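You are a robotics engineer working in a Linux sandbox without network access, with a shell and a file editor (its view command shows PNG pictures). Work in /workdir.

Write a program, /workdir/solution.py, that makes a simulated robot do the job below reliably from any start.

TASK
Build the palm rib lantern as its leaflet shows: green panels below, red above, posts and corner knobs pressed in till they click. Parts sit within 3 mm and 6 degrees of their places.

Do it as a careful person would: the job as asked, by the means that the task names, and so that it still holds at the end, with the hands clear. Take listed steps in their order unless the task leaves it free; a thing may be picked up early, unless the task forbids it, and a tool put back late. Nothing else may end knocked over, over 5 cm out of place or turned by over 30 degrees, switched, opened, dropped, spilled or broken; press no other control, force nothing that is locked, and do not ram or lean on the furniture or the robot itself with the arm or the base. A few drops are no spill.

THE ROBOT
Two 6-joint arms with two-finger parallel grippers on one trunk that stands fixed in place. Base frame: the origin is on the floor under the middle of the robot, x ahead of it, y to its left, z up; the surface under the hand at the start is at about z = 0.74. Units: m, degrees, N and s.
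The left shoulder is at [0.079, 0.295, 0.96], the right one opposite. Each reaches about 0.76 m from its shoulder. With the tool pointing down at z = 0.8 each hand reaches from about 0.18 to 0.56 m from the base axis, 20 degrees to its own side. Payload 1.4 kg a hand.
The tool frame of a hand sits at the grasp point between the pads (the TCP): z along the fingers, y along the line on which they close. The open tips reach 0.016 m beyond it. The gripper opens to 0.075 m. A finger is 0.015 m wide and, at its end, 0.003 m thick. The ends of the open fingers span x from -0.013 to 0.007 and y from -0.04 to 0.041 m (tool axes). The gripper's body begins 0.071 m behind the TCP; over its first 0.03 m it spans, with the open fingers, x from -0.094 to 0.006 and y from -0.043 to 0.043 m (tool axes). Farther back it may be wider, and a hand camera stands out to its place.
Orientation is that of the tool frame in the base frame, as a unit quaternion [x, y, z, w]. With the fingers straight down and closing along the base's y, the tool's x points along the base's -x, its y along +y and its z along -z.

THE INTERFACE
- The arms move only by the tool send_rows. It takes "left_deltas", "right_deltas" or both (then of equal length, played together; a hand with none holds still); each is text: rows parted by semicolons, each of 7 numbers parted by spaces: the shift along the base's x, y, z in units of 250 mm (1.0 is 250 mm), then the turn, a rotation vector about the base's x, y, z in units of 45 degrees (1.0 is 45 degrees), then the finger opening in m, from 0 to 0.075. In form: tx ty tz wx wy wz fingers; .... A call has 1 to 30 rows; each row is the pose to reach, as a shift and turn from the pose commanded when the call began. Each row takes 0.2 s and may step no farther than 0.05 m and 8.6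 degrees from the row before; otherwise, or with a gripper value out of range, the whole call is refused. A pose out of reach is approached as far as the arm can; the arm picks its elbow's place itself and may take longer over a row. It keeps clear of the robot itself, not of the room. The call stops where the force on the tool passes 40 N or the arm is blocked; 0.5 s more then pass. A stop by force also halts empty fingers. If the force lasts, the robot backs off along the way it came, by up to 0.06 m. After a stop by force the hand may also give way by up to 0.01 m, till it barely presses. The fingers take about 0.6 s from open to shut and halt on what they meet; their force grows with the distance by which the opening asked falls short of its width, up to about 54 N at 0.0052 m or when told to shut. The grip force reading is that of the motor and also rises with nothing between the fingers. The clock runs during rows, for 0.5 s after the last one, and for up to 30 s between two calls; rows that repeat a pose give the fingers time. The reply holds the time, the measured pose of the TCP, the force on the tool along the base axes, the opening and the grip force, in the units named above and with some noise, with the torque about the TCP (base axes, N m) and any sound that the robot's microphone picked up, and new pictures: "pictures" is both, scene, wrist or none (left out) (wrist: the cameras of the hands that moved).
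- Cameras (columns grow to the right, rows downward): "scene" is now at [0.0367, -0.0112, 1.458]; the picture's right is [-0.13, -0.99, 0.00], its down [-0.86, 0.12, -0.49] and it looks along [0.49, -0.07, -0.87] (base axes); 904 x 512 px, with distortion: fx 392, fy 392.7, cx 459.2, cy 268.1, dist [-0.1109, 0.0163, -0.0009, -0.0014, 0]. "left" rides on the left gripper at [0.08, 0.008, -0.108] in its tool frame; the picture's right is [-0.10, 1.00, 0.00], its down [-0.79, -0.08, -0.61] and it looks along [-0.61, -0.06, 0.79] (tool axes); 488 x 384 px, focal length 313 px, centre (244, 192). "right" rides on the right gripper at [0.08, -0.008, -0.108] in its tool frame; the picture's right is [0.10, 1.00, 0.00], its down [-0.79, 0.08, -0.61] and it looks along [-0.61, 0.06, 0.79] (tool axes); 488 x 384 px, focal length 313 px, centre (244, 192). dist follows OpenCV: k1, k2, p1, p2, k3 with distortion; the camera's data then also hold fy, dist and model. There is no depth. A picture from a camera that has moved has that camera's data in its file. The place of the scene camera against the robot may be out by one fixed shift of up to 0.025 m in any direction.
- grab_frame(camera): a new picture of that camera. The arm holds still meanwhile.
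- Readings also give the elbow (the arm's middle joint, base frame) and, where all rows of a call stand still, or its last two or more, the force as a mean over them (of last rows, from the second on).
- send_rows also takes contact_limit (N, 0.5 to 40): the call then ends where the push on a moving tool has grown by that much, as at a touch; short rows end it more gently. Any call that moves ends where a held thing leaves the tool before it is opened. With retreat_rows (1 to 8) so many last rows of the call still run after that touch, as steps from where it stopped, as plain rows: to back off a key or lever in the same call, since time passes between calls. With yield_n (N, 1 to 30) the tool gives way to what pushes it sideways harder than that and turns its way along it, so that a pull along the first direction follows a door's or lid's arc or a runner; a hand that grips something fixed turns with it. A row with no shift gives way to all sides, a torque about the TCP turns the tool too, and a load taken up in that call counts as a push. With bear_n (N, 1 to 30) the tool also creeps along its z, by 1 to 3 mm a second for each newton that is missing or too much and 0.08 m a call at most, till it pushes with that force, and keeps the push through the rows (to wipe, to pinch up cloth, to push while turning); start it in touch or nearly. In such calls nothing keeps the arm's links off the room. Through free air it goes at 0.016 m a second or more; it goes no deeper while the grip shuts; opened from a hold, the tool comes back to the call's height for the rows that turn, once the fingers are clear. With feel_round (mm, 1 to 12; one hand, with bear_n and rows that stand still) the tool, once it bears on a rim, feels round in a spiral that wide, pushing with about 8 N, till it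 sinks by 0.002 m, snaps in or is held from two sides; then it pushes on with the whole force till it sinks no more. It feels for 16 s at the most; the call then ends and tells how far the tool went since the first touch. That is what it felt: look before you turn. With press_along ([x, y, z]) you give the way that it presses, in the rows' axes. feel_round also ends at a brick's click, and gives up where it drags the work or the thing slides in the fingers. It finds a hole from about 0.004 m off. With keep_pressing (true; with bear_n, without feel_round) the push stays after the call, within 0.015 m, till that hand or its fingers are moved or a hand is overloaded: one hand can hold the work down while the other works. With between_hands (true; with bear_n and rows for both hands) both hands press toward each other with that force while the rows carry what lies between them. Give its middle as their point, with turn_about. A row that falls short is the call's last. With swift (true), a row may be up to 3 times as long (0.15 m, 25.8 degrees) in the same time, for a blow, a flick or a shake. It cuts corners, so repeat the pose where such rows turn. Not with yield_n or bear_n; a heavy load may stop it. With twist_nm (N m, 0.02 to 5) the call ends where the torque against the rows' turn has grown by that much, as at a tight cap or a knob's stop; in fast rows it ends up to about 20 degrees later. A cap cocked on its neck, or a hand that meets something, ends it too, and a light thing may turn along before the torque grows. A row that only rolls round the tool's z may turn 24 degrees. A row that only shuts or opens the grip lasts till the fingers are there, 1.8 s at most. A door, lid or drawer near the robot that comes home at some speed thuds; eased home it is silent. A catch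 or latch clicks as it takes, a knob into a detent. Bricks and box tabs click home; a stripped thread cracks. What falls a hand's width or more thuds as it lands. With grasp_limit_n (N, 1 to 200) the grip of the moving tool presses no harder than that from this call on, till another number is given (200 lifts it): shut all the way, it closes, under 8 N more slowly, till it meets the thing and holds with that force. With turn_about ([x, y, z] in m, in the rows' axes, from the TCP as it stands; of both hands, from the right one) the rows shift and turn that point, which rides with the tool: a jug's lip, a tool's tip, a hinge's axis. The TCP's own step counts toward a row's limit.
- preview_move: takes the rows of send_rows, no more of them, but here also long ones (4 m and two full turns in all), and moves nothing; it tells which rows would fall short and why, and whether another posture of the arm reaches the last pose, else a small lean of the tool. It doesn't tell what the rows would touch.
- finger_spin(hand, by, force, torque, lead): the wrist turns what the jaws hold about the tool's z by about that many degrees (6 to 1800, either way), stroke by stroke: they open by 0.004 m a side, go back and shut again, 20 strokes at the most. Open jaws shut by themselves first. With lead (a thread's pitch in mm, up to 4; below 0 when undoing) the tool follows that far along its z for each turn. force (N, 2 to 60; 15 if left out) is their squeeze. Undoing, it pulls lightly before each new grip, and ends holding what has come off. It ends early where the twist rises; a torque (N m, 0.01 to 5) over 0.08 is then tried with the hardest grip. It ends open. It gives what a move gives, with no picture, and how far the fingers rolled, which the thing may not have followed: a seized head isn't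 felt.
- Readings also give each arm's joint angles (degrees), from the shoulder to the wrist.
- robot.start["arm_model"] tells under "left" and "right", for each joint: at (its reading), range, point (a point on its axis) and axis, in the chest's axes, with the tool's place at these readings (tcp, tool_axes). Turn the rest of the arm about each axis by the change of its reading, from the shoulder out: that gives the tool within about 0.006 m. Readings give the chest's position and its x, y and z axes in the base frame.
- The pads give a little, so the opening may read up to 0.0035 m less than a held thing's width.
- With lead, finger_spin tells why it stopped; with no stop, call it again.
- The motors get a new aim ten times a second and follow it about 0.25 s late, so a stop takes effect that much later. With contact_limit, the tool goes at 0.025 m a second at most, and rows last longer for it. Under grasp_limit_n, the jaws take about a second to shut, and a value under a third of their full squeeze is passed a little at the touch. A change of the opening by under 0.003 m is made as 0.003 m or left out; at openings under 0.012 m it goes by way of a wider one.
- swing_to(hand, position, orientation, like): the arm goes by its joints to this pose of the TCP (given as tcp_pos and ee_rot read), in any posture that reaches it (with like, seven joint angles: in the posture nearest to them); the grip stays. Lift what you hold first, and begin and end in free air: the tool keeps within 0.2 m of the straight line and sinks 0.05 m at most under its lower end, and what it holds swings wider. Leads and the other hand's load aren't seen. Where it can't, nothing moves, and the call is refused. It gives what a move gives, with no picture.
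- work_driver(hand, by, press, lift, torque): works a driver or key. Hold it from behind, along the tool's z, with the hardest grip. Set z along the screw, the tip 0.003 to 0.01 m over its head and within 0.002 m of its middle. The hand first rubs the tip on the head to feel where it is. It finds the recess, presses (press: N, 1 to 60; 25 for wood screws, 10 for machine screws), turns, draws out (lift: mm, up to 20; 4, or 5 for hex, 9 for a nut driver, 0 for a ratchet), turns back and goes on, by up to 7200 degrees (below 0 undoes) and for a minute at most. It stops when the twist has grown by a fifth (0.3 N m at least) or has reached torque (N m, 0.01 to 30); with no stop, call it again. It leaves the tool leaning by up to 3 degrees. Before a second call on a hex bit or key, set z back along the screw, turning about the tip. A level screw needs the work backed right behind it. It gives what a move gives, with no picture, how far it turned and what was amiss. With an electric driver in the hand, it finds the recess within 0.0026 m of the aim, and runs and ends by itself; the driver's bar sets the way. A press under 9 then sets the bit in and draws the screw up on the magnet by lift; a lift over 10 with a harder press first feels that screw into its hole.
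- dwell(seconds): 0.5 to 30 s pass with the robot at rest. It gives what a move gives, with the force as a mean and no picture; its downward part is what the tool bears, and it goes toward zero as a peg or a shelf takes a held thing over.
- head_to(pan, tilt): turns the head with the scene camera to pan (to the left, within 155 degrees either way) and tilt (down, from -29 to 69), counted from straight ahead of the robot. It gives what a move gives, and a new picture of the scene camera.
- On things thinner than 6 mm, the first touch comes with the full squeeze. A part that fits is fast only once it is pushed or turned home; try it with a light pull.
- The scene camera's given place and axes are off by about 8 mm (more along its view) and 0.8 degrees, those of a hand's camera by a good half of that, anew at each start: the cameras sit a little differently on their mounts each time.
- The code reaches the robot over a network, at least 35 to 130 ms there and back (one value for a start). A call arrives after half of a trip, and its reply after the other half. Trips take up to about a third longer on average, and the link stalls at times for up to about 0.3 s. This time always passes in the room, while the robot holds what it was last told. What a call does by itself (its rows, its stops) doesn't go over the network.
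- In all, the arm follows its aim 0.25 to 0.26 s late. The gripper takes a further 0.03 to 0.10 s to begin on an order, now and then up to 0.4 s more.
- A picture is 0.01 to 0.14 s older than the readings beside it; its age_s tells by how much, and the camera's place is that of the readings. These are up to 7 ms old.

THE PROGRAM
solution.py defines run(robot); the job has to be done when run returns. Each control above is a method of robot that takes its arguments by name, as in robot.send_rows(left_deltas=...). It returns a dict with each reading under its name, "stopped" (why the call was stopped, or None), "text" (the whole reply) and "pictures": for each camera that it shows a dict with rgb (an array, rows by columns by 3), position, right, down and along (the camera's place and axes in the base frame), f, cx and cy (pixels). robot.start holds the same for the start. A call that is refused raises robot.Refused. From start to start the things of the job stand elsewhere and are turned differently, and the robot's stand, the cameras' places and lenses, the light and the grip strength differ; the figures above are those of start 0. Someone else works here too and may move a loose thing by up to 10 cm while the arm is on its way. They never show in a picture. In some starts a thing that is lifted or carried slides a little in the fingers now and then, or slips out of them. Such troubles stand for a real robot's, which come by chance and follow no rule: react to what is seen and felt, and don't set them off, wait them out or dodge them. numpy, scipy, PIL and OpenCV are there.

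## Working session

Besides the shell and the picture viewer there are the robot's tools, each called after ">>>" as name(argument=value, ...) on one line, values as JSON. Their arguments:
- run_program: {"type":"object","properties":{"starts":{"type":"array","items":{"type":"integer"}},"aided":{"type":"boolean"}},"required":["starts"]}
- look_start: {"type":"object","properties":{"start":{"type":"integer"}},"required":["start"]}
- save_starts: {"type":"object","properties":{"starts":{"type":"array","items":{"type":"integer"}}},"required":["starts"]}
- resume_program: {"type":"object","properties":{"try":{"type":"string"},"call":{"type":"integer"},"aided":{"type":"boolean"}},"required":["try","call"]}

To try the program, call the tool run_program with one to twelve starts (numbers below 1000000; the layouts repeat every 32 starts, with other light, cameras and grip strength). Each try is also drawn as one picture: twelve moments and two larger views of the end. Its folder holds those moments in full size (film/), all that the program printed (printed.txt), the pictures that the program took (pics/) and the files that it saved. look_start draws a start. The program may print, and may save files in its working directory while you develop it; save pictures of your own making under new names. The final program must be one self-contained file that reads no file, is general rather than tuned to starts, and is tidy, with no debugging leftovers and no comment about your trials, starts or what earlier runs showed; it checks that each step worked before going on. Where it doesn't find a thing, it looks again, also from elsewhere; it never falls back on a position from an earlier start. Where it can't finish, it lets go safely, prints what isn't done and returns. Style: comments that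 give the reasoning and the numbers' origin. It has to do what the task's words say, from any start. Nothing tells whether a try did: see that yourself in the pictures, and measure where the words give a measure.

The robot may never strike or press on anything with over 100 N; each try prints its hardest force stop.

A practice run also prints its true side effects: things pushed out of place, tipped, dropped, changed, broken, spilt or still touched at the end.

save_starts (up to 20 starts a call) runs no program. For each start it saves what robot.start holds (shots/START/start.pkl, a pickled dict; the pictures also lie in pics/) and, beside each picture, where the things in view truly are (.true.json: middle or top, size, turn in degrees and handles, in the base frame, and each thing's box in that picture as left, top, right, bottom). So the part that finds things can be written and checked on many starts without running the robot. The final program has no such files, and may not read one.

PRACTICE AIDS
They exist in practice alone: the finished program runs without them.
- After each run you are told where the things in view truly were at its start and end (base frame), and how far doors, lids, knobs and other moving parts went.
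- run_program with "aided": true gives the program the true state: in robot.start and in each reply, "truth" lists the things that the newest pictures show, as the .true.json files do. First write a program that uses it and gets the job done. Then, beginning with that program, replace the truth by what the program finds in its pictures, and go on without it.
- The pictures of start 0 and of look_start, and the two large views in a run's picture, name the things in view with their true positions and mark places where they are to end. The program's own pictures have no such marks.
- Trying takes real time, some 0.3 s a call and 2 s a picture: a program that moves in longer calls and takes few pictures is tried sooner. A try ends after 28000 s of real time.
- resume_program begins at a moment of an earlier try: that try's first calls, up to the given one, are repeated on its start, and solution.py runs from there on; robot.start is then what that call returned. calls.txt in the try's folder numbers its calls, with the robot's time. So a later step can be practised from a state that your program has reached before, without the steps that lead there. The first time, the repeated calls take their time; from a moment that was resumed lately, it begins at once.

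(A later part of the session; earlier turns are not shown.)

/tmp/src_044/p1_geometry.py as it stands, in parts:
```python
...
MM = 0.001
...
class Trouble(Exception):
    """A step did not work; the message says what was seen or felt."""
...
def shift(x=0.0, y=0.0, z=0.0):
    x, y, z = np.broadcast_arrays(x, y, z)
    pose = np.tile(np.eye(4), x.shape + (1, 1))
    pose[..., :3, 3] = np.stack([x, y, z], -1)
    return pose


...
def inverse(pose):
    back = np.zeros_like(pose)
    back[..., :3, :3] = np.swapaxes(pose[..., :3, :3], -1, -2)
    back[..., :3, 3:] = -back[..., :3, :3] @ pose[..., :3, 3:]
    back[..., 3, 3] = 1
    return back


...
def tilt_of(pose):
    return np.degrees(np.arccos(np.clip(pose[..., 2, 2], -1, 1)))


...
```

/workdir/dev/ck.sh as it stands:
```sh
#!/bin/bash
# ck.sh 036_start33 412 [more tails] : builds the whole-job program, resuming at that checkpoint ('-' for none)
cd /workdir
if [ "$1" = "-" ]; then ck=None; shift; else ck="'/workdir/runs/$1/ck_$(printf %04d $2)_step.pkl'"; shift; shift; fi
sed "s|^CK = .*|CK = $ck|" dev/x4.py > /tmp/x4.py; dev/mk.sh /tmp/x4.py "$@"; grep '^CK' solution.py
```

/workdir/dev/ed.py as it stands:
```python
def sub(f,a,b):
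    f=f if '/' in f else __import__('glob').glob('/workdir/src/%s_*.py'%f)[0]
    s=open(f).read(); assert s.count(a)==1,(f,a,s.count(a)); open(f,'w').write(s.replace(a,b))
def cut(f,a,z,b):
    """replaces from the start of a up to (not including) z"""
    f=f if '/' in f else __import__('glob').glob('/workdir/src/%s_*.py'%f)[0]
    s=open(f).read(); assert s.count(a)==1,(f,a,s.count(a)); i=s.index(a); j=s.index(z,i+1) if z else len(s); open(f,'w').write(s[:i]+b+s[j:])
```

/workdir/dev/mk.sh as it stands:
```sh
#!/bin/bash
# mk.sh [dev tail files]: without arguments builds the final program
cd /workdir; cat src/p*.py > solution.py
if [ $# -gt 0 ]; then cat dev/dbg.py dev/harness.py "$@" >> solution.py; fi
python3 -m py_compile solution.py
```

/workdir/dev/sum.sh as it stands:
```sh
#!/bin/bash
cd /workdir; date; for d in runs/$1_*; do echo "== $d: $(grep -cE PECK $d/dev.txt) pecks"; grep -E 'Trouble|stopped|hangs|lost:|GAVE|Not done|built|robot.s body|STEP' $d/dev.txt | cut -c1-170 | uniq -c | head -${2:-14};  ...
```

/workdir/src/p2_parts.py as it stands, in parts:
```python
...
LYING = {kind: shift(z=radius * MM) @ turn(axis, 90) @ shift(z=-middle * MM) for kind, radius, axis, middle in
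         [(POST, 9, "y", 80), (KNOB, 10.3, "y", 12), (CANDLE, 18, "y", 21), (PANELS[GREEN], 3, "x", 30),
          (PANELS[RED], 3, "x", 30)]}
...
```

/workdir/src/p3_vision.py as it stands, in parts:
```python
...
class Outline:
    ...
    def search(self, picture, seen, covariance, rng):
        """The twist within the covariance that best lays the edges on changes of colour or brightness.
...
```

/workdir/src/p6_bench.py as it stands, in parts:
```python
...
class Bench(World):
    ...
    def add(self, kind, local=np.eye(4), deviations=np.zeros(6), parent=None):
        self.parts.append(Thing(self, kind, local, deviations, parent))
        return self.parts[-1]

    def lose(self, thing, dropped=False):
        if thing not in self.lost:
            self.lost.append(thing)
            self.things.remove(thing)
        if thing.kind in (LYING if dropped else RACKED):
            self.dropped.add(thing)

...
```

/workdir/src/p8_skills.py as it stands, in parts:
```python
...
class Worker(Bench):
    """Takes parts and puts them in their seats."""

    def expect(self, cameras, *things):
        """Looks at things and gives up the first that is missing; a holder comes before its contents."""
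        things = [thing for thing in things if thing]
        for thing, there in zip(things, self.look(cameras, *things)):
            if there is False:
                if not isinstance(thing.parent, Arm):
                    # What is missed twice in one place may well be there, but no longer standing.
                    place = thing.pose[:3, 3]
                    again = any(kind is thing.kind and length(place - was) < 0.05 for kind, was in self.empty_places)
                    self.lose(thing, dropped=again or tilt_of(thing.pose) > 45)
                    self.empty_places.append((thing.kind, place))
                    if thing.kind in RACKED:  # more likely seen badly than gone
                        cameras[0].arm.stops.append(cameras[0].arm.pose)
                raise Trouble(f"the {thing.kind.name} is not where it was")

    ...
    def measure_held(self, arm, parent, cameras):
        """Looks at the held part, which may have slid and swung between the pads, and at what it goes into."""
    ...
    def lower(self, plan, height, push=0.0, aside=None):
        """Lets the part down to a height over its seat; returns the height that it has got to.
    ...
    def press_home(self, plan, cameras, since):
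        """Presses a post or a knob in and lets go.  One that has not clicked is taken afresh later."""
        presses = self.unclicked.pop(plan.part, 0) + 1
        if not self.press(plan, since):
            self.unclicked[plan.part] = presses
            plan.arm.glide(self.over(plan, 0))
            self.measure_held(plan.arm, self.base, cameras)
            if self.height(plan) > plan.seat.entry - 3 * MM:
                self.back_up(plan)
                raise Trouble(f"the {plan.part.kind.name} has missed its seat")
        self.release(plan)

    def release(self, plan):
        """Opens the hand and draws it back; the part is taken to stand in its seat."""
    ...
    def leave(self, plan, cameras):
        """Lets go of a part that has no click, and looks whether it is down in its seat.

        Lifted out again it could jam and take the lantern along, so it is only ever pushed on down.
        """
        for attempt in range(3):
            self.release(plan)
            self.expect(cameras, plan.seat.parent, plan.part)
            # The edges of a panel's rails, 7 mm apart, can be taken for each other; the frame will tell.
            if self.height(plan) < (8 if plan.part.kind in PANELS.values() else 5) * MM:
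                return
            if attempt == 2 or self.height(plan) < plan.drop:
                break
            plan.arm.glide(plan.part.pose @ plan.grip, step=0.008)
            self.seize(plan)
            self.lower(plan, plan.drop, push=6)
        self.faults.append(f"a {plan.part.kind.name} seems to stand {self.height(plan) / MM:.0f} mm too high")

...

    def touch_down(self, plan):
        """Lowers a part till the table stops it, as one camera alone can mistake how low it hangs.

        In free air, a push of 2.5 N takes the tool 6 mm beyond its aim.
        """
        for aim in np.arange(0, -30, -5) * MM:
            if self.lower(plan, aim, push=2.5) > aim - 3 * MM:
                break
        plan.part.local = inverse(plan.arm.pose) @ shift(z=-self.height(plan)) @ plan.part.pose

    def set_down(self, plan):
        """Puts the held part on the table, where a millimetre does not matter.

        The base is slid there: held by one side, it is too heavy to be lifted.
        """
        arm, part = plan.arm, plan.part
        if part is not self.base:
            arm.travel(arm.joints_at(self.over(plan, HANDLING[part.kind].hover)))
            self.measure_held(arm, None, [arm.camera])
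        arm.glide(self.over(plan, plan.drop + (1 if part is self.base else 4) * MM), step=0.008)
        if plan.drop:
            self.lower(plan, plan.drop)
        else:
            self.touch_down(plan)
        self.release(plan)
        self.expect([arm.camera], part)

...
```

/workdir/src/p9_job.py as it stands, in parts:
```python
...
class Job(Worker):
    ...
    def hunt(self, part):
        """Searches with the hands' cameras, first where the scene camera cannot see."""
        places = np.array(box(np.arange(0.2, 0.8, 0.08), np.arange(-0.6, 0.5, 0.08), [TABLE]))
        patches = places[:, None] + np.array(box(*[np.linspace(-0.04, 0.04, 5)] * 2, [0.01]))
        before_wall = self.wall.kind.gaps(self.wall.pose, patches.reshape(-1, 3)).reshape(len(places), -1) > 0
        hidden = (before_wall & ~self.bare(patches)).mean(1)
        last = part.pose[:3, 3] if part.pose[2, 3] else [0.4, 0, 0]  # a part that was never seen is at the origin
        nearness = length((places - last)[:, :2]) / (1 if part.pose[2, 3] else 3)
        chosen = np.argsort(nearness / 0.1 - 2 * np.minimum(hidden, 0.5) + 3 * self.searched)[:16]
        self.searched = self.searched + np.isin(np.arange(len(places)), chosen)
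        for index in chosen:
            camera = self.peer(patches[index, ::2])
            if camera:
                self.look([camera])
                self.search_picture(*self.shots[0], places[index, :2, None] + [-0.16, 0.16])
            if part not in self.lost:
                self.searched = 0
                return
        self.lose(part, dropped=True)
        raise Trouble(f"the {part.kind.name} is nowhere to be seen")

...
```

```bash
cd /workdir && grep -v "PECK" runs/046_start101/dev.txt | cut -c1-190
```

```text
== #750 t=2193 real=12 wait=10 cpu=4 knob right cost 0.1 pitch 15 drop 0 from 360,-310 to 278,72
  look #752 right | knob [0.72, 0.75] [ 0.3 -0.6  0.1 -0.1  0.  -0. ]
  look #754 right | knob [0.59, 0.56] [-0.   0.1 -0.1  0.   0.1 -0.1]
  look #756 right | knob [0.64, 0.58] [-0.2 -0.5 -0.1 -0.   0.1 -0.1]
  look #762 right left | knob [0.34, 0.58, 0.27, 0.76, 0.55, 0.74, 0.6, 0.72, 0.62, 0.76, 0.72, 0.26, 0.2, 0.58, None, 0.29] [ 0.4 -0.3  1.7  0.3  0.5  0. ] | base [0.85, 0.99] [ 1.  -0.6 -0
  look #766 right left | knob [0.2, 0.62, 0.19, 0.66, 0.27, 0.63, 0.19, 0.59, 0.49, 0.58, None, 0.56, None, 0.46, None, 0.03] [ 3.6 -0.9 -1.6 -0.1 -1.4 -0. ] | base [1.0, 0.99] [-0.7  0.6  0
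     lower #772 to 8.0 push 0.0 circle 0 -> [ 1.46 -0.37 13.48 -0.2  -0.78  0.16] F [1.2, 0.9, 2.8] op 19.4 gf 58.6
The knob hangs 13 mm over its seat.
  look #780 right left | knob [0.73, 0.68, 0.6, 0.72, 0.63, 0.88, 0.73, 0.69, 0.7, 0.73, None, 0.71, None, 0.7, None, 0.47] [ 2.9 -0.8 -2.1  0.  -0.  -0. ] | base [0.99, 0.98] [ 0.6 -0.1  0.
  look #783 right left | knob [0.56, 0.86, 0.62, 0.87, 0.61, 0.85, 0.79, 0.77, 0.01, 0.88, None, 0.43, 0.49, 0.48, None, 0.16] [ 0.4 -0.1 -0.7  0.4  1.2 -0. ] | base [0.99, 0.99] [ 0.4  0.4 
     lower #788 to 8.0 push 0.0 circle 0 -> [ 1.08  0.78 10.7  -0.08 -0.36  0.35] F [-0.9, -2.5, 0.9] op 19.4 gf 58.9
     lower #789 to 0.0 push 0.0 circle 0 -> [ 0.87 -0.18 10.66 -0.26 -0.63 -0.02] F [1.2, 1.9, 5.5] op 19.4 gf 59.3
The knob hangs 10 mm over its seat.
  look #797 right left | knob [0.65, 0.77, 0.67, 0.82, 0.72, 0.75, 0.71, 0.68, 0.53, 0.86, 0.16, 0.82, 0.04, 0.52, None, 0.34] [-0.1  0.1  0.4  0.4  0.3 -0.1] | base [1.0, 0.99] [ 0.1  0.3 -
  look #800 right left | knob [0.56, 0.69, 0.55, 0.58, 0.63, 0.62, 0.65, 0.6, 0.26, 0.79, None, 0.45, None, 0.27, None, 0.0] [ 0.8 -0.1 -0.5  0.3  0.2  0. ] | base [1.0, 0.99] [ 0.1 -0.1  0.
     lower #803 to 8.0 push 0.0 circle 0 -> [ 0.66 -0.15 10.34 -0.09 -0.26  0.28] F [1.2, 0.5, 0.8] op 19.4 gf 58.6
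     lower #804 to 0.0 push 0.0 circle 0 -> [ 1.48 -0.65 10.08 -0.35 -0.94 -0.03] F [-1.8, -3.7, 0.8] op 19.4 gf 59.1
The knob hangs 10 mm over its seat.
  look #812 right left | knob [0.75, 0.68, 0.7, 0.79, 0.62, 0.77, 0.67, 0.8, 0.41, 0.71, 0.41, 0.73, None, 0.5, None, 0.45] [-0.4  0.2  0.3  0.3  0.3 -0. ] | base [0.95, 0.99] [ 0.2  0.1  0.
  look #815 right left | knob [0.62, 0.7, 0.72, 0.49, 0.68, 0.5, 0.88, 0.55, None, 0.52, None, 0.18, 0.31, 0.27, None, 0.29] [ 0.3 -0.  -0.4  0.2  0.5  0. ] | base [1.0, 0.99] [ 0.2 -0.1  0.
     lower #818 to 8.0 push 0.0 circle 0 -> [ 0.63 -0.2  10.17 -0.11 -0.3  -0.08] F [-0.2, 0.8, 1.0] op 19.4 gf 59.6
     lower #819 to 0.0 push 0.0 circle 0 -> [ 0.69 -0.26 10.   -0.09 -0.79 -0.15] F [0.3, 2.0, 5.0] op 19.4 gf 59.3
The knob hangs 10 mm over its seat.
Trouble: the knob does not go into its seat.
== #827 t=2488 real=477 wait=466 cpu=13 knob right cost 0.0 pitch 17 drop 0 from 278,72 to 380,-199
  look #829 right | knob [0.91, 0.86, 0.96, 0.85, 0.89, 0.76, 0.34, 0.44] [-0.8  0.3  0.8  0.1 -0.5  0. ]
     lower #831 to 0.0 push 2.5 circle 0 -> [-2.12  1.12 -2.09  0.06  0.61 -0.  ] F [1.6, -0.6, -0.2] op 19.4 gf 59.2
  look #835 right | knob [0.91] [-2.2 -0.5  0.1 -0.1 -0.1 -0.3]
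   done, off seat [-3.07  0.4   0.   -0.    0.   -0.37]
  look #839 right
== #839 t=2513 real=496 wait=482 cpu=16 knob right cost 12.4 pitch 42 drop 6 from 386,-198 to 278,73
  look #841 right | knob [0.93] [-0.   0.4 -0.3  0.5  0.  -0. ]
  look #843 right | knob [0.77, 0.77] [ 0.5 -0.1  0.6  0.4 -0.1 -0. ]
  look #845 right | knob [0.62, 0.59] [ 0.3  0.1  0.5  0.2 -0.1  0. ]
  look #853 right left | knob [0.93, 1.0] [-0.1  0.2 -2.6  0.8  0.2 -0. ] | base [None, 1.0] [ 1.5 -2.3 -0.4 -0.3 -0.  -0.1]
  look #856 right left | knob [0.76, 0.96, 0.94, 0.97, 0.77, 0.91, 0.77, 0.95, 0.48, None, None, None, None, None, None, None, 0.95, 0.94] [-0.1 -0.   0.1  0.1 -0.  -0. ] | base [None, 1.0, 
     lower #864 to 6.0 push 0.0 circle 0 -> [-1.17 -0.64  6.95 -0.14 -0.01  0.01] F [0.9, 0.9, 0.2] op 19.4 gf 59.0
   #866 send_rows {'heard': 'snap'}
   done, off seat [-0.  0.  0.  0.  0.  0.]
== #873 t=2611 real=576 wait=559 cpu=19 roof right cost 0.5 pitch 20 drop 0 from 418,-558 to 337,16
  look #875 right | roof [0.95] [ 0.3 -0.1  0.8  0.1 -0.1 -0. ]
  look #877 right | roof [0.95] [-0.1  0.   0.3  0.  -0.   0. ]
  look #879 right | roof [0.93] [ 0.1  0.2  0.1 -0.1 -0.  -0. ]
  look #886 right left | roof [0.78, 0.76, 0.8, 0.76, 0.8, 0.76, 0.79, 0.75, 0.8, 0.75, 0.78, 0.73, 0.29, 0.31, 0.18, 0.02] [ 0.   0.6 -0.7 -0.4  0.  -0.2] | base [None, 1.0] [-0.7 -0.4  0.5
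  look #890 right left | roof [0.87, 0.83, 0.83, 0.84, 0.86, 0.83, 0.79, 0.84, 0.79, 0.84, 0.1, 0.28, 0.05, 0.25, 0.01, 0.02] [ 0.  -0.   0.4  0.5 -0.1 -0. ] | base [None, 1.0] [-0.2  1.   0
     lower #894 to 3.0 push 0.0 circle 0 -> [ 0.19  0.48  2.19  0.16 -0.01 -0.12] F [0.1, -0.4, -1.2] op 20.5 gf 59.2
     lower #895 to 0.0 push 0.0 circle 0 -> [ 0.88 -0.47  0.92 -0.17 -0.   -0.2 ] F [-0.8, 0.8, -1.4] op 20.5 gf 58.2
     lower #896 to 0.0 push 2.5 circle 0 -> [ 0.02  0.19  0.32  0.16 -0.01 -0.11] F [-1.6, -0.4, 1.9] op 20.5 gf 59.3
  look #900 right left | base [None, 1.0] [ 0.2 -0.1  0.1  0.1 -0.1 -0. ] | roof [0.93, 0.94] [ 0.3  0.1  0.7  0.2 -0.  -0. ]
   done, off seat [0.25 0.32 0.6  0.15 0.03 0.  ]
ALL DONE
The lantern is built.
```

```bash
cd /workdir && cat > dev/x8.py <<'E'

# ---- experiment: the first insertion of each kind fails; in-hand heights are mistaken before a set-down
FAILED = set(); RNG = np.random.default_rng(1)
_insert = Worker.insert
def _bad_insert(self, plan, cameras):
    if plan.seat.parent is self.base and plan.part.kind not in FAILED:
        FAILED.add(plan.part.kind); self.measure_held(plan.arm, plan.seat.parent, cameras); raise Trouble('FORCED ' + plan.part.kind.name)
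    return _insert(self, plan, cameras)
Worker.insert = _bad_insert
_measure = Worker.measure_held
def _bad_measure(self, arm, parent, cameras):
    _measure(self, arm, parent, cameras)
    if parent is None:
        dz = RNG.choice([-0.014, -0.007, 0.0, 0.007]); print('   BIAS', dz)
        arm.held.local = inverse(arm.pose) @ shift(z=dz) @ arm.held.pose
Worker.measure_held = _bad_measure
E
dev/ck.sh - dev/x8.py
```

```text
CK = None
```

>>> run_program(starts=[101,102,105,109,80,89], aided=true)

```text
start 101: the program ran to its end; ended at 3003 s after 1023 calls; force stops 0; side effects: none; picture: runs/047_start101/film.png
truly, at the start (base frame, m): lantern base middle [0.447, -0.006, 0.752], turned -89.0 degrees; candle cup middle [0.237, 0.328, 0.751], turned 85.0 degrees; battery candle middle [0.419, -0.12, 0.771], turned -2.0 degrees; green woven panel middle [0.335, 0.319, 0.776], turned -90.0 degrees; green woven panel middle [0.385, 0.191, 0.776], turned -90.0 degrees; green woven panel middle [0.485, 0.319, 0.776], turned -90.0 degrees; green woven panel middle [0.435, 0.191, 0.776], turned -90.0 degrees; red woven panel middle [0.385, 0.319, 0.776], turned -90.0 degrees; red woven panel middle [0.335, 0.191, 0.776], turned -90.0 degrees; red woven panel middle [0.435, 0.319, 0.776], turned -90.0 degrees; red woven panel middle [0.485, 0.191, 0.776], turned -90.0 degrees; top frame middle [0.318, -0.424, 0.745], turned 17.0 degrees; lantern roof middle [0.283, -0.066, 0.765], turned -44.0 degrees; grooved post middle [0.5, -0.185, 0.829], turned -90.0 degrees; corner knob middle [0.541, -0.456, 0.752], turned -150.0 degrees; grooved post middle [0.5, -0.235, 0.829], turned -90.0 degrees
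truly, at the end (base frame, m): lantern base middle [0.339, 0.006, 0.752], turned -90.0 degrees; green woven panel middle [0.339, 0.064, 0.794], turned 180.0 degrees; green woven panel middle [0.281, 0.006, 0.794], turned 90.0 degrees; red woven panel middle [0.34, 0.064, 0.854], turned 180.0 degrees; red woven panel middle [0.282, 0.006, 0.854], turned 90.0 degrees; top frame middle [0.34, 0.006, 0.891], turned 90.0 degrees; lantern roof middle [0.339, 0.007, 0.913], turned 0.0 degrees; corner knob middle [0.397, -0.052, 0.908], turned -102.0 degrees; grooved post middle [0.398, 0.064, 0.829], turned 0.0 degrees; corner knob middle [0.281, -0.052, 0.908], turned -140.0 degrees; grooved post middle [0.281, -0.052, 0.829], turned 0.0 degrees; corner knob middle [0.282, 0.064, 0.908], turned -96.0 degrees; grooved post middle [0.282, 0.064, 0.829], turned 0.0 degrees; corner knob middle [0.398, 0.064, 0.908], turned 23.0 degrees

start 102: the program ran to its end; ended at 3140 s after 1053 calls; force stops 0; side effects: none; picture: runs/047_start102/film.png
truly, at the start (base frame, m): lantern base middle [0.54, -0.062, 0.752], turned -90.0 degrees; candle cup middle [0.326, -0.018, 0.751], turned 0.0 degrees; battery candle middle [0.263, -0.013, 0.771], turned -114.0 degrees; green woven panel middle [0.385, 0.269, 0.776], turned -90.0 degrees; green woven panel middle [0.435, 0.141, 0.776], turned -90.0 degrees; green woven panel middle [0.535, 0.269, 0.776], turned -90.0 degrees; green woven panel middle [0.485, 0.141, 0.776], turned -90.0 degrees; red woven panel middle [0.435, 0.269, 0.776], turned -90.0 degrees; red woven panel middle [0.385, 0.141, 0.776], turned -90.0 degrees; red woven panel middle [0.485, 0.269, 0.776], turned -90.0 degrees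; red woven panel middle [0.535, 0.141, 0.776], turned -90.0 degrees; top frame middle [0.37, -0.398, 0.745], turned 123.0 degrees; lantern roof middle [0.319, -0.175, 0.765], turned -112.0 degrees; grooved post middle [0.55, -0.235, 0.829], turned -90.0 degrees; corner knob middle [0.444, 0.053, 0.752], turned 60.0 degrees; grooved post middle [0.55, -0.285, 0.829], turned -90.0 degrees
truly, at the end (base frame, m): lantern base middle [0.355, -0.029, 0.752], turned -90.0 degrees; green woven panel middle [0.355, -0.087, 0.794], turned 0.0 degrees; green woven panel middle [0.412, -0.029, 0.794], turned -90.0 degrees; green woven panel middle [0.296, -0.029, 0.794], turned -90.0 degrees; red woven panel middle [0.355, -0.087, 0.854], turned 0.0 degrees; red woven panel middle [0.413, -0.03, 0.854], turned -90.0 degrees; red woven panel middle [0.297, -0.029, 0.854], turned -90.0 degrees; red woven panel middle [0.355, 0.028, 0.854], turned 0.0 degrees; top frame middle [0.354, -0.029, 0.891], turned 180.0 degrees; lantern roof middle [0.355, -0.03, 0.913], turned -90.0 degrees; grooved post middle [0.413, 0.029, 0.829], turned -91.0 degrees; corner knob middle [0.413, 0.029, 0.908], turned 104.0 degrees; grooved post middle [0.413, -0.087, 0.829], turned -89.0 degrees; corner knob middle [0.297, 0.029, 0.908], turned -100.0 degrees; grooved post middle [0.297, 0.029, 0.829], turned 0.0 degrees; corner knob middle [0.297, -0.087, 0.908], turned 169.0 degrees

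start 105: the program ran to its end; ended at 3088 s after 1041 calls; force stops 0; side effects: none; picture: runs/047_start105/film.png
truly, at the start (base frame, m): lantern base middle [0.521, 0.059, 0.752], turned 29.0 degrees; candle cup middle [0.323, 0.332, 0.751], turned 117.0 degrees; battery candle middle [0.326, 0.206, 0.771], turned 137.0 degrees; green woven panel middle [0.385, 0.369, 0.776], turned -90.0 degrees; green woven panel middle [0.435, 0.241, 0.776], turned -90.0 degrees; green woven panel middle [0.535, 0.369, 0.776], turned -90.0 degrees; green woven panel middle [0.485, 0.241, 0.776], turned -90.0 degrees; red woven panel middle [0.435, 0.369, 0.776], turned -90.0 degrees; red woven panel middle [0.385, 0.241, 0.776], turned -90.0 degrees; red woven panel middle [0.485, 0.369, 0.776], turned -90.0 degrees; red woven panel middle [0.535, 0.241, 0.776], turned -90.0 degrees; top frame middle [0.439, -0.288, 0.745], turned -82.0 degrees; lantern roof middle [0.33, -0.043, 0.765], turned 64.0 degrees; grooved post middle [0.55, -0.135, 0.829], turned -90.0 degrees; corner knob middle [0.357, 0.124, 0.752], turned -119.0 degrees; grooved post middle [0.55, -0.185, 0.829], turned -90.0 degrees
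truly, at the end (base frame, m): lantern base middle [0.315, -0.01, 0.752], turned 1.0 degrees; candle cup middle [0.316, -0.01, 0.767], turned 72.0 degrees; battery candle middle [0.316, -0.01, 0.791], turned 109.0 degrees; green woven panel middle [0.315, 0.048, 0.794], turned -180.0 degrees; green woven panel middle [0.373, -0.01, 0.794], turned -90.0 degrees; green woven panel middle [0.258, -0.011, 0.794], turned 91.0 degrees; green woven panel middle [0.317, -0.069, 0.794], turned 1.0 degrees; red woven panel middle [0.373, -0.01, 0.854], turned -89.0 degrees; red woven panel middle [0.314, 0.047, 0.854], turned -180.0 degrees; red woven panel middle [0.257, -0.01, 0.854], turned -89.0 degrees; top frame middle [0.315, -0.01, 0.891], turned 0.0 degrees; lantern roof middle [0.316, -0.01, 0.913], turned 91.0 degrees; corner knob middle [0.257, 0.047, 0.908], turned -178.0 degrees; grooved post middle [0.373, 0.048, 0.829], turned 1.0 degrees; corner knob middle [0.374, -0.068, 0.908], turned -53.0 degrees; grooved post middle [0.258, -0.069, 0.829], turned 1.0 degrees

start 109: the program ran to its end; ended at 3150 s after 1088 calls; force stops 0; side effects: none; picture: runs/047_start109/film.png
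truly, at the start (base frame, m): lantern base middle [0.481, 0.12, 0.752], turned -11.0 degrees; candle cup middle [0.242, 0.144, 0.751], turned -157.0 degrees; battery candle middle [0.268, 0.295, 0.771], turned -3.0 degrees; green woven panel middle [0.335, 0.419, 0.776], turned -90.0 degrees; green woven panel middle [0.385, 0.291, 0.776], turned -90.0 degrees; green woven panel middle [0.485, 0.419, 0.776], turned -90.0 degrees; green woven panel middle [0.435, 0.291, 0.776], turned -90.0 degrees; red woven panel middle [0.385, 0.419, 0.776], turned -90.0 degrees; red woven panel middle [0.335, 0.291, 0.776], turned -90.0 degrees; red woven panel middle [0.435, 0.419, 0.776], turned -90.0 degrees; red woven panel middle [0.485, 0.291, 0.776], turned -90.0 degrees; top frame middle [0.372, -0.225, 0.745], turned -10.0 degrees; lantern roof middle [0.277, -0.063, 0.765], turned 179.0 degrees; grooved post middle [0.5, -0.085, 0.829], turned -90.0 degrees; corner knob middle [0.381, -0.021, 0.752], turned 23.0 degrees; grooved post middle [0.5, -0.135, 0.829], turned -90.0 degrees
truly, at the end (base frame, m): lantern base middle [0.355, 0.003, 0.752], turned 1.0 degrees; green woven panel middle [0.354, 0.061, 0.794], turned 1.0 degrees; green woven panel middle [0.297, 0.002, 0.794], turned -89.0 degrees; red woven panel middle [0.355, 0.061, 0.854], turned 1.0 degrees; red woven panel middle [0.297, 0.003, 0.854], turned -89.0 degrees; top frame middle [0.354, 0.003, 0.891], turned 91.0 degrees; lantern roof middle [0.355, 0.003, 0.913], turned -179.0 degrees; corner knob middle [0.297, -0.056, 0.908], turned 24.0 degrees; grooved post middle [0.412, 0.062, 0.829], turned 0.0 degrees; corner knob middle [0.412, 0.062, 0.908], turned 79.0 degrees; grooved post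 middle [0.297, -0.056, 0.829], turned 1.0 degrees; corner knob middle [0.296, 0.06, 0.908], turned 50.0 degrees; grooved post middle [0.296, 0.06, 0.829], turned 0.0 degrees; corner knob middle [0.413, -0.054, 0.908], turned -80.0 degrees

start 80: the program ran to its end; ended at 3492 s after 1192 calls; force stops 0; side effects: none; picture: runs/047_start80/film.png
truly, at the start (base frame, m): lantern base middle [0.517, 0.083, 0.752], turned -94.0 degrees; candle cup middle [0.701, 0.265, 0.751], turned 138.0 degrees; battery candle middle [0.318, -0.005, 0.771], turned -86.0 degrees; green woven panel middle [0.435, 0.419, 0.776], turned -90.0 degrees; green woven panel middle [0.485, 0.291, 0.776], turned -90.0 degrees; green woven panel middle [0.585, 0.419, 0.776], turned -90.0 degrees; green woven panel middle [0.535, 0.291, 0.776], turned -90.0 degrees; red woven panel middle [0.485, 0.419, 0.776], turned -90.0 degrees; red woven panel middle [0.435, 0.291, 0.776], turned -90.0 degrees; red woven panel middle [0.535, 0.419, 0.776], turned -90.0 degrees; red woven panel middle [0.585, 0.291, 0.776], turned -90.0 degrees; top frame middle [0.466, -0.244, 0.745], turned -149.0 degrees; lantern roof middle [0.348, 0.205, 0.765], turned -14.0 degrees; grooved post middle [0.6, -0.085, 0.829], turned -90.0 degrees; corner knob middle [0.382, 0.091, 0.752], turned -101.0 degrees; grooved post middle [0.6, -0.135, 0.829], turned -90.0 degrees
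truly, at the end (base frame, m): lantern base middle [0.363, 0.001, 0.752], turned -89.0 degrees; green woven panel middle [0.305, 0.001, 0.794], turned 91.0 degrees; red woven panel middle [0.305, 0.001, 0.854], turned -89.0 degrees; top frame middle [0.363, 0.001, 0.891], turned -89.0 degrees; lantern roof middle [0.364, 0.001, 0.913], turned 1.0 degrees; grooved post middle [0.305, 0.059, 0.829], turned -89.0 degrees; corner knob middle [0.421, 0.06, 0.908], turned -100.0 degrees; corner knob middle [0.306, -0.057, 0.908], turned 21.0 degrees; grooved post middle [0.306, -0.057, 0.829], turned -89.0 degrees; corner knob middle [0.422, -0.056, 0.908], turned -96.0 degrees; corner knob middle [0.305, 0.059, 0.908], turned 94.0 degrees

start 89: the program ran to its end; ended at 3215 s after 1064 calls; force stops 0; side effects: none; picture: runs/047_start89/film.png
truly, at the start (base frame, m): lantern base middle [0.41, 0.084, 0.752], turned 82.0 degrees; candle cup middle [0.231, 0.165, 0.751], turned -132.0 degrees; battery candle middle [0.229, 0.021, 0.771], turned -131.0 degrees; green woven panel middle [0.335, 0.369, 0.776], turned -90.0 degrees; green woven panel middle [0.385, 0.241, 0.776], turned -90.0 degrees; green woven panel middle [0.485, 0.369, 0.776], turned -90.0 degrees; green woven panel middle [0.435, 0.241, 0.776], turned -90.0 degrees; red woven panel middle [0.385, 0.369, 0.776], turned -90.0 degrees; red woven panel middle [0.335, 0.241, 0.776], turned -90.0 degrees; red woven panel middle [0.435, 0.369, 0.776], turned -90.0 degrees; red woven panel middle [0.485, 0.241, 0.776], turned -90.0 degrees; top frame middle [0.333, -0.335, 0.745], turned -106.0 degrees; lantern roof middle [0.372, -0.086, 0.765], turned -86.0 degrees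; grooved post middle [0.5, -0.135, 0.829], turned -90.0 degrees; corner knob middle [0.524, 0.088, 0.752], turned -87.0 degrees; grooved post middle [0.5, -0.185, 0.829], turned -90.0 degrees
truly, at the end (base frame, m): lantern base middle [0.357, 0.008, 0.752], turned 92.0 degrees; green woven panel middle [0.355, 0.067, 0.794], turned -178.0 degrees; green woven panel middle [0.299, 0.006, 0.794], turned 92.0 degrees; red woven panel middle [0.355, 0.066, 0.854], turned -178.0 degrees; red woven panel middle [0.298, 0.007, 0.854], turned 92.0 degrees; top frame middle [0.357, 0.009, 0.891], turned 2.0 degrees; lantern roof middle [0.356, 0.008, 0.913], turned 2.0 degrees; corner knob middle [0.416, -0.048, 0.908], turned -131.0 degrees; grooved post middle [0.413, 0.068, 0.829], turned 2.0 degrees; corner knob middle [0.413, 0.068, 0.908], turned 120.0 degrees; grooved post middle [0.3, -0.051, 0.829], turned 2.0 degrees; corner knob middle [0.297, 0.065, 0.908], turned -92.0 degrees; grooved post middle [0.297, 0.065, 0.829], turned 2.0 degrees; corner knob middle [0.3, -0.051, 0.908], turned 170.0 degrees
```

```bash
cd /workdir && dev/sum.sh 047 30 | grep -v FORCED; python3 - <<'E'
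import re,glob
for f in sorted(glob.glob('runs/047_*/dev.txt')):
    out=[];on=False
    for l in open(f):
        if l.startswith('== #'): kind=re.search(r'cpu=\d+ (.*?) (left|right) cost',l)[1]; on=False
        if 'BIAS' in l: out.append('\n   %s bias %.0f:'%(kind,float(l.split()[1])*1e3)); on=True
        if on and 'lower #' in l: out.append(re.search(r'-> \[(.*?)\]',l)[1].split()[2])
        if on and 'look #' in l: out.append(l.split('|')[1].strip()[:60])
    print(f,*out)
E
```

```text
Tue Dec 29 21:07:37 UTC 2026
== runs/047_start101: 3 pecks
      1 The lantern is built.
== runs/047_start102: 1 pecks
      7   lost: ['knob']
      4   lost: ['knob']
      4   lost: ['knob']
      3   lost: ['knob']
      1 The lantern is built.
== runs/047_start105: 0 pecks
      1 Trouble: the knob is not where it was.
      1 The lantern is built.
== runs/047_start109: 2 pecks
      1 The lantern is built.
== runs/047_start80: 0 pecks
      1 Trouble: the knob is not where it was.
      1   lost: ['knob']
      1 Trouble: the knob is nowhere to be seen.
      1   lost: ['knob']
      1 Trouble: the knob is nowhere to be seen.
      1   lost: ['knob']
      1 The lantern is built.
== runs/047_start89: 0 pecks
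      1 The lantern is built.Traceback (most recent call last):
  File "<stdin>", line 8, in <module>
IndexError: list index out of range
```

```bash
cd /workdir && export OMP_NUM_THREADS=1 OPENBLAS_NUM_THREADS=1 && python3 - <<'E'
import re,glob
for f in sorted(glob.glob('runs/047_*/dev.txt')):
    out=[];on=False
    for l in open(f):
        if l.startswith('== #'): kind=re.search(r'cpu=\d+ (.*?) (left|right) cost',l)[1]; on=False
        if 'BIAS' in l: out.append('\n   %s bias %.0f:'%(kind,float(l.split()[1])*1e3)); on=True
        if on and 'lower #' in l: out.append(re.search(r'-> \[(.*?)\]',l)[1].split()[2])
        if on and 'look #' in l and '|' in l: out.append(l.split('|')[1].strip()[:44]); on=False
    print(f,*out)
E
grep -n -B12 -A8 "knob is not where" runs/047_start80/dev.txt | cut -c1-170; grep -n -A6 "nowhere" runs/047_start80/dev.txt | cut -c1-170 | tail -12
```

```text
runs/047_start101/dev.txt 
   roof bias -7: -6.49 -7.05 roof [0.9] [-0.8  0.6  0.6  0.  -0.1  0. ] 
   cup bias 0: -1.32 cup [0.91] [-0.4  0.9 -0.3  0.3  0.1  0.5] 
   candle bias 7: 6.72 candle [0.95] [-0.3  0.1 -0.2 -0.  -0.1  1.7 
   knob bias 7: 7.29 knob [0.94] [ 0.4  0.5 -0.   0.1  0.  -0. ] 
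   knob bias -14: -5.65 -11.93 -12.73 knob [0.81] [ 0.1  0.2 -0.2 -0.   0.1 -0.1] 
   roof bias -14: -5.89 -10.95 -13.15 -13.29 roof [0.94] [-0.   0.9  0.4  0.  -0.   0.2]
runs/047_start102/dev.txt 
   cup bias -7: -6.27 -7.12 cup [1.0] [-0.3 -0.4  0.4 -0.1 -0.1  0.7] 
   candle bias 0: -0.84 candle [0.94] [-0.6  1.2 -0.2 -0.1  0.1 -0.8 
   knob bias 7: 6.11 knob [0.97] [-0.4  0.7  0.2 -0.  -0.1 -0.1] 
   cup bias 7: 5.41 cup [0.88] [-1.2 -0.7  0.1  0.1 -0.1 -0.4] 
   candle bias -14: -4.36 -8.53 -13. -13.69 candle [0.95] [-0.1  0.  -0.3 -0.1 -0.1 -0.6 
   knob bias -14: -2.68 knob [1.0] [ 0.2  1.3  0.2 -0.1 -0.1 -0. ] 
   roof bias 7: 6.7 roof [0.7, 0.68] [-0.2  0.1  0.6 -0.1  0.1 -
runs/047_start105/dev.txt 
   roof bias -7: -6.36 -7.27 roof [0.96] [ 0.6  0.6  0.6  0.1 -0.1 -0.1] 
   knob bias 0: 0.88 knob [1.0] [ 0.7  0.3  0.   0.  -0.2 -0.1] 
   cup bias 7: 5.91 cup [0.98] [-1.  -0.3 -0.3  0.   0.1  0.5] 
   candle bias 7: 5.92 candle [0.97] [-0.  -0.2 -0.2 -0.1 -0.1 -1.8 
   knob bias -14: -6.11 -11.1 -13.37 -13.88 knob [0.97] [ 0.5  0.4  0.1 -0.   0.  -0. ] 
   roof bias -14: -5.83 -10.29 -13.46 -13.76 roof [0.95] [-0.4  0.9  0.2  0.1  0.   0.1]
runs/047_start109/dev.txt 
   roof bias -7: -5.18 -6.73 roof [0.94] [ 0.5  1.   0.7  0.  -0.1  0.2] 
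   knob bias 0: 0.5 knob [0.97] [ 0.2  0.4 -0.   0.  -0.   0.1] 
   knob bias 7: 6.77 knob [1.0] [ 0.7 -0.1  0.  -0.2 -0.1 -0.1] 
   knob bias 7: 6.56 knob [1.0] [ 0.4  0.5 -0.  -0.1 -0.   0.3] 
   knob bias -14: -13.2 -14.14 -14.18 -14.31 knob [1.0] [ 0.4 -0.7 -0.1 -0.   0.  -0.5] 
   cup bias -14: -7.69 -12.91 -13.44 -14.26 cup [1.0] [ 0.9 -0.9 -0.  -0.1 -0.1  1.2] 
   candle bias 7: 6.04 candle [0.98] [-0.9 -0.1 -0.   0.   0.1 -0.4 
   knob bias 7: 6.35 knob [1.0] [-0.3 -0.  -0.  -0.   0.1  0. ] 
   roof bias -14: -4.4 -9.83 -12.83 roof [0.96] [-0.3  0.3  0.4  0.  -0.1  0.3]
runs/047_start80/dev.txt 
   candle bias -7: -3.16 -6.79 candle [0.88] [ 0.3 -0.1  0.   0.  -0.  -1.2 
   knob bias 0: 0.28 knob [0.92] [-0.1  0.1 -0.   0.   0.1  0.3] 
   knob bias 7: 7.63 knob [1.0] [ 0.4  0.9  0.   0.   0.  -0.1] 
   cup bias 7: 5.94 cup [0.85] [ 0.5  0.3 -0.1 -0.  -0.   0.1] 
   cup bias -14: -9.16 -13.63 -14.11 -14.5 cup [1.0] [ 1.  -0.   0.3 -0.  -0.1 -0.2] 
   candle bias -14: -3.36 -7.92 candle [0.98] [-3.4 -3.4  0.   0.   0.1 -1.6 
   top frame bias 7: 6.18 top frame [0.99] [-0.  -0.2  0.1 -0.1 -0.1 - 
   knob bias 7: 8.06 knob [1.0] [ 0.6  1.6  0.2 -0.  -0.   0.2] 
   knob bias -14: 2.37 knob [0.13, 0.4, 0.13, 0.39] False 
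   knob bias -7: -0.18 1.61 knob [0.93] [ 0.2 -0.   0.5 -1.5 -0.1 -0. ]
runs/047_start89/dev.txt 
   roof bias -7: -7.19 -7.28 roof [0.95] [ 1.2  1.2  0.3 -0.  -0.1 -0.3] 
   candle bias 0: -1.12 candle [0.98] [-0.4  0.5 -0.1 -0.1 -0.  -0.1 
   knob bias 7: 7.94 knob [0.78, 0.79] [ 1.7 -0.3  0.5 -0.1  0.   
   knob bias 7: 7.34 knob [1.0] [ 0.7 -0.3  0.3 -0.  -0.  -0.1] 
   cup bias -14: -5.23 -11.14 -15.45 -15.61 cup [0.98] [-0.4  1.3 -0.6  0.1  0.1  0.9] 
   candle bias -14: -6.37 -10.34 -13.91 -14.01 candle [0.98] [ 0.2  0.2  0.   0.  -0.   0.2 
   knob bias 7: 7.17 knob [1.0] [-0.5  0.6  0.1 -0.1  0.  -0.1] 
   roof bias 7: 6.18 roof [0.94] [-1.3 -0.  -0.3  0.1  0.3 -0.2]
384-     lower #962 to 0.0 push 0.0 circle 0 -> [ 0.29 -0.17  1.22 -0.21 -0.24  0.14] F [0.5, 0.7, -0.3] op 19.8 gf 56.7
385-     lower #963 to 0.0 push 2.5 circle 0 -> [-0.44 -0.16  0.77 -0.07  0.06  0.22] F [0.7, -0.1, 1.4] op 19.8 gf 56.1
386-   #965 send_rows {'heard': 'snap'}
387-   done, off seat [0. 0. 0. 0. 0. 0.]
388-== #971 t=2893 real=2711 wait=2517 cpu=169 knob right cost 16.0 pitch 55 drop 3 from 777,-264 to 540,-299
389-  look #973 right | knob [1.0] [-1.9 -0.2 -0.4 -0.1  0.1  0.1]
390-  look #975 right | knob [0.97] [-0.6 -0.5 -0.1 -0.   0.   0. ]
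391-  look #977 right | knob [0.97] [ 1.6 -1.4 -0.2  0.   0.  -0. ]
392-  look #984 right | knob [0.53, 0.73, 0.68, 0.63, 0.64, 0.03, 0.0, 0.0, 0.56, 0.74, 0.67, 0.56, 0.63, 0.03, 0.0, 0.0] [-0.5  2.1  1.4  3.6  6.1  0.4]
393-   BIAS -0.014
394-     lower #988 to 3.0 push 0.0 circle 0 -> [-1.46 -0.26  2.37 -0.04  0.38 -0.21] F [-0.7, 0.3, 0.1] op 19.6 gf 56.0
395-  look #992 right | knob [0.13, 0.4, 0.13, 0.39] False
396:Trouble: the knob is not where it was.
397-  lost: ['knob']
398-  look #1000 right
399-  look #1002 right
400-  look #1004 right
401-  look #1006 right
402-  look #1008 right
403-  look #1010 right
404-  look #1012 right
417-  look #1038 right
418-  look #1040 right
419-  look #1042 right
420-  look #1044 right
--
430:Trouble: the knob is nowhere to be seen.
431-  lost: ['knob']
432-  look #1070 right
433-  look #1072 right
434-  look #1074 right
435-  look #1077 left
436-  look #1080 right
```

```bash
cd /workdir && python3 - <<'E'
exec(open('/workdir/dev/ed.py').read())
cut('p8','    def touch_down(','    def set_down(','''    def touch_down(self, plan):
        """Lowers a part till the table stops it, as one camera alone can mistake how low it hangs.

        A step that the table does not let through adds about 3 N to the push.
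        """
        before = np.inf
        for aim in np.arange(0, -36, -7) * MM:
            height = self.lower(plan, aim, push=1.5)
            if before - height < 2.5 * MM:
                break
            before = height
        plan.part.local = inverse(plan.arm.pose) @ shift(z=-height) @ plan.part.pose

''')
sub('p8','''    def expect(self, cameras, *things):
        """Looks at things and gives up the first that is missing; a holder comes before its contents."""
''','''    def expect(self, cameras, *things, just_put=False):
        """Looks at things and gives up the first that is missing; a holder comes before its contents."""
''')
sub('p8','''                    # What is missed twice in one place may well be there, but no longer standing.
''','''                    # What has just been let go, or is missed twice in one place, may well be there on its side.
''')
sub('p8','''dropped=again or tilt_of(thing.pose) > 45)''','''dropped=just_put or again or tilt_of(thing.pose) > 45)''')
sub('p8','''            self.expect(cameras, plan.seat.parent, plan.part)
''','''            self.expect(cameras, plan.seat.parent, plan.part, just_put=True)
''')
sub('p8','''        self.release(plan)
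        self.expect([arm.camera], part)
''','''        self.release(plan)
        self.expect([arm.camera], part, just_put=True)
''')
sub('p9','''        self.lose(part, dropped=True)
        raise Trouble(f"the {part.kind.name} is nowhere''','''        if part.kind in LYING and part not in self.dropped:  # next, the same places are searched for it on its side
            self.dropped.add(part)
            self.searched = 0
        raise Trouble(f"the {part.kind.name} is nowhere''')
E
awk 'length>120{print FILENAME": "FNR": "$0}' src/*.py; dev/ck.sh - dev/x8.py
```

```text
CK = None
```

>>> run_program(starts=[80,102,16,26], aided=true)

```text
start 80: the program ran to its end; ended at 3288 s after 1093 calls; force stops 0; side effects: none; picture: runs/048_start80/film.png
truly, at the start (base frame, m): lantern base middle [0.517, 0.083, 0.752], turned -94.0 degrees; candle cup middle [0.701, 0.265, 0.751], turned 138.0 degrees; battery candle middle [0.318, -0.005, 0.771], turned -86.0 degrees; green woven panel middle [0.435, 0.419, 0.776], turned -90.0 degrees; green woven panel middle [0.485, 0.291, 0.776], turned -90.0 degrees; green woven panel middle [0.585, 0.419, 0.776], turned -90.0 degrees; green woven panel middle [0.535, 0.291, 0.776], turned -90.0 degrees; red woven panel middle [0.485, 0.419, 0.776], turned -90.0 degrees; red woven panel middle [0.435, 0.291, 0.776], turned -90.0 degrees; red woven panel middle [0.535, 0.419, 0.776], turned -90.0 degrees; red woven panel middle [0.585, 0.291, 0.776], turned -90.0 degrees; top frame middle [0.466, -0.244, 0.745], turned -149.0 degrees; lantern roof middle [0.348, 0.205, 0.765], turned -14.0 degrees; grooved post middle [0.6, -0.085, 0.829], turned -90.0 degrees; corner knob middle [0.382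, 0.091, 0.752], turned -101.0 degrees; grooved post middle [0.6, -0.135, 0.829], turned -90.0 degrees
truly, at the end (base frame, m): lantern base middle [0.363, 0.003, 0.752], turned -89.0 degrees; green woven panel middle [0.306, 0.002, 0.794], turned 91.0 degrees; red woven panel middle [0.305, 0.002, 0.854], turned -89.0 degrees; top frame middle [0.363, 0.003, 0.891], turned -89.0 degrees; lantern roof middle [0.364, 0.004, 0.913], turned 1.0 degrees; grooved post middle [0.305, 0.06, 0.829], turned -88.0 degrees; corner knob middle [0.421, 0.061, 0.908], turned -100.0 degrees; corner knob middle [0.306, -0.056, 0.908], turned 22.0 degrees; grooved post middle [0.306, -0.056, 0.829], turned -89.0 degrees; corner knob middle [0.422, -0.055, 0.908], turned -98.0 degrees; corner knob middle [0.305, 0.06, 0.908], turned -3.0 degrees

start 102: the program ran to its end; ended at 3251 s after 1070 calls; force stops 0; side effects: none; picture: runs/048_start102/film.png
truly, at the start (base frame, m): lantern base middle [0.54, -0.062, 0.752], turned -90.0 degrees; candle cup middle [0.326, -0.018, 0.751], turned 0.0 degrees; battery candle middle [0.263, -0.013, 0.771], turned -114.0 degrees; green woven panel middle [0.385, 0.269, 0.776], turned -90.0 degrees; green woven panel middle [0.435, 0.141, 0.776], turned -90.0 degrees; green woven panel middle [0.535, 0.269, 0.776], turned -90.0 degrees; green woven panel middle [0.485, 0.141, 0.776], turned -90.0 degrees; red woven panel middle [0.435, 0.269, 0.776], turned -90.0 degrees; red woven panel middle [0.385, 0.141, 0.776], turned -90.0 degrees; red woven panel middle [0.485, 0.269, 0.776], turned -90.0 degrees; red woven panel middle [0.535, 0.141, 0.776], turned -90.0 degrees; top frame middle [0.37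, -0.398, 0.745], turned 123.0 degrees; lantern roof middle [0.319, -0.175, 0.765], turned -112.0 degrees; grooved post middle [0.55, -0.235, 0.829], turned -90.0 degrees; corner knob middle [0.444, 0.053, 0.752], turned 60.0 degrees; grooved post middle [0.55, -0.285, 0.829], turned -90.0 degrees
truly, at the end (base frame, m): lantern base middle [0.356, -0.028, 0.752], turned -90.0 degrees; green woven panel middle [0.355, -0.087, 0.794], turned 0.0 degrees; green woven panel middle [0.414, -0.029, 0.794], turned -90.0 degrees; green woven panel middle [0.298, -0.028, 0.794], turned -90.0 degrees; red woven panel middle [0.356, -0.087, 0.854], turned 0.0 degrees; red woven panel middle [0.414, -0.028, 0.854], turned -91.0 degrees; red woven panel middle [0.299, -0.028, 0.854], turned -90.0 degrees; red woven panel middle [0.357, 0.029, 0.854], turned 0.0 degrees; top frame middle [0.356, -0.028, 0.891], turned -91.0 degrees; lantern roof middle [0.356, -0.029, 0.913], turned -90.0 degrees; grooved post middle [0.415, 0.029, 0.829], turned -91.0 degrees; corner knob middle [0.415, 0.029, 0.908], turned 100.0 degrees; grooved post middle [0.414, -0.087, 0.829], turned -90.0 degrees; corner knob middle [0.299, 0.03, 0.908], turned -99.0 degrees; grooved post middle [0.299, 0.03, 0.829], turned 0.0 degrees; corner knob middle [0.298, -0.086, 0.908], turned 170.0 degrees

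start 16: the program ran to its end; ended at 2922 s after 1022 calls; force stops 0; side effects: none; picture: runs/048_start16/film.png
truly, at the start (base frame, m): lantern base middle [0.517, 0.083, 0.752], turned -94.0 degrees; candle cup middle [0.701, 0.265, 0.751], turned 138.0 degrees; battery candle middle [0.318, -0.004, 0.771], turned -86.0 degrees; green woven panel middle [0.435, 0.419, 0.776], turned -90.0 degrees; green woven panel middle [0.485, 0.291, 0.776], turned -90.0 degrees; green woven panel middle [0.585, 0.419, 0.776], turned -90.0 degrees; green woven panel middle [0.535, 0.291, 0.776], turned -90.0 degrees; red woven panel middle [0.485, 0.419, 0.776], turned -90.0 degrees; red woven panel middle [0.435, 0.291, 0.776], turned -90.0 degrees; red woven panel middle [0.535, 0.419, 0.776], turned -90.0 degrees; red woven panel middle [0.585, 0.291, 0.776], turned -90.0 degrees; top frame middle [0.466, -0.244, 0.745], turned -149.0 degrees; lantern roof middle [0.348, 0.205, 0.765], turned -14.0 degrees; grooved post middle [0.6, -0.085, 0.829], turned -90.0 degrees; corner knob middle [0.382, 0.091, 0.752], turned -101.0 degrees; grooved post middle [0.6, -0.135, 0.829], turned -90.0 degrees
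truly, at the end (base frame, m): lantern base middle [0.361, 0.005, 0.752], turned -90.0 degrees; battery candle middle [0.36, 0.005, 0.791], turned -93.0 degrees; green woven panel middle [0.419, 0.004, 0.794], turned 90.0 degrees; green woven panel middle [0.361, -0.053, 0.794], turned 1.0 degrees; green woven panel middle [0.304, 0.005, 0.794], turned 90.0 degrees; red woven panel middle [0.418, 0.005, 0.854], turned 90.0 degrees; red woven panel middle [0.361, -0.053, 0.854], turned 0.0 degrees; red woven panel middle [0.303, 0.005, 0.854], turned -90.0 degrees; top frame middle [0.361, 0.005, 0.891], turned -90.0 degrees; lantern roof middle [0.348, 0.205, 0.765], turned -14.0 degrees; grooved post middle [0.303, 0.063, 0.829], turned -90.0 degrees; corner knob middle [0.419, 0.063, 0.908], turned -100.0 degrees; corner knob middle [0.303, -0.053, 0.908], turned 21.0 degrees; grooved post middle [0.303, -0.053, 0.829], turned -89.0 degrees; corner knob middle [0.419, -0.053, 0.908], turned -83.0 degrees; grooved post middle [0.419, -0.053, 0.829], turned -90.0 degrees

start 26: the program ran to its end; ended at 3465 s after 1180 calls; force stops 0; side effects: none; picture: runs/048_start26/film.png
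truly, at the start (base frame, m): lantern base middle [0.404, 0.108, 0.752], turned -170.0 degrees; candle cup middle [0.213, 0.38, 0.751], turned 155.0 degrees; battery candle middle [0.214, 0.229, 0.771], turned 124.0 degrees; green woven panel middle [0.285, 0.419, 0.776], turned -90.0 degrees; green woven panel middle [0.335, 0.291, 0.776], turned -90.0 degrees; green woven panel middle [0.435, 0.419, 0.776], turned -90.0 degrees; green woven panel middle [0.385, 0.291, 0.776], turned -90.0 degrees; red woven panel middle [0.335, 0.419, 0.776], turned -90.0 degrees; red woven panel middle [0.285, 0.291, 0.776], turned -90.0 degrees; red woven panel middle [0.385, 0.419, 0.776], turned -90.0 degrees; red woven panel middle [0.435, 0.291, 0.776], turned -90.0 degrees; top frame middle [0.292, -0.322, 0.745], turned 162.0 degrees; lantern roof middle [0.316, -0.127, 0.765], turned 54.0 degrees; grooved post middle [0.45, -0.085, 0.829], turned -90.0 degrees; corner knob middle [0.534, 0.028, 0.752], turned -103.0 degrees; grooved post middle [0.45, -0.135, 0.829], turned -90.0 degrees
truly, at the end (base frame, m): lantern base middle [0.351, 0.057, 0.752], turned -177.0 degrees; green woven panel middle [0.292, 0.054, 0.794], turned 93.0 degrees; red woven panel middle [0.293, 0.054, 0.854], turned -87.0 degrees; top frame middle [0.35, 0.057, 0.891], turned -87.0 degrees; lantern roof middle [0.35, 0.057, 0.913], turned 93.0 degrees; corner knob middle [0.405, 0.118, 0.908], turned -72.0 degrees; corner knob middle [0.296, -0.004, 0.908], turned -56.0 degrees; grooved post middle [0.296, -0.004, 0.829], turned 3.0 degrees; corner knob middle [0.29, 0.112, 0.908], turned -64.0 degrees; grooved post middle [0.29, 0.112, 0.829], turned 3.0 degrees; corner knob middle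 [0.412, 0.002, 0.908], turned -54.0 degrees
```

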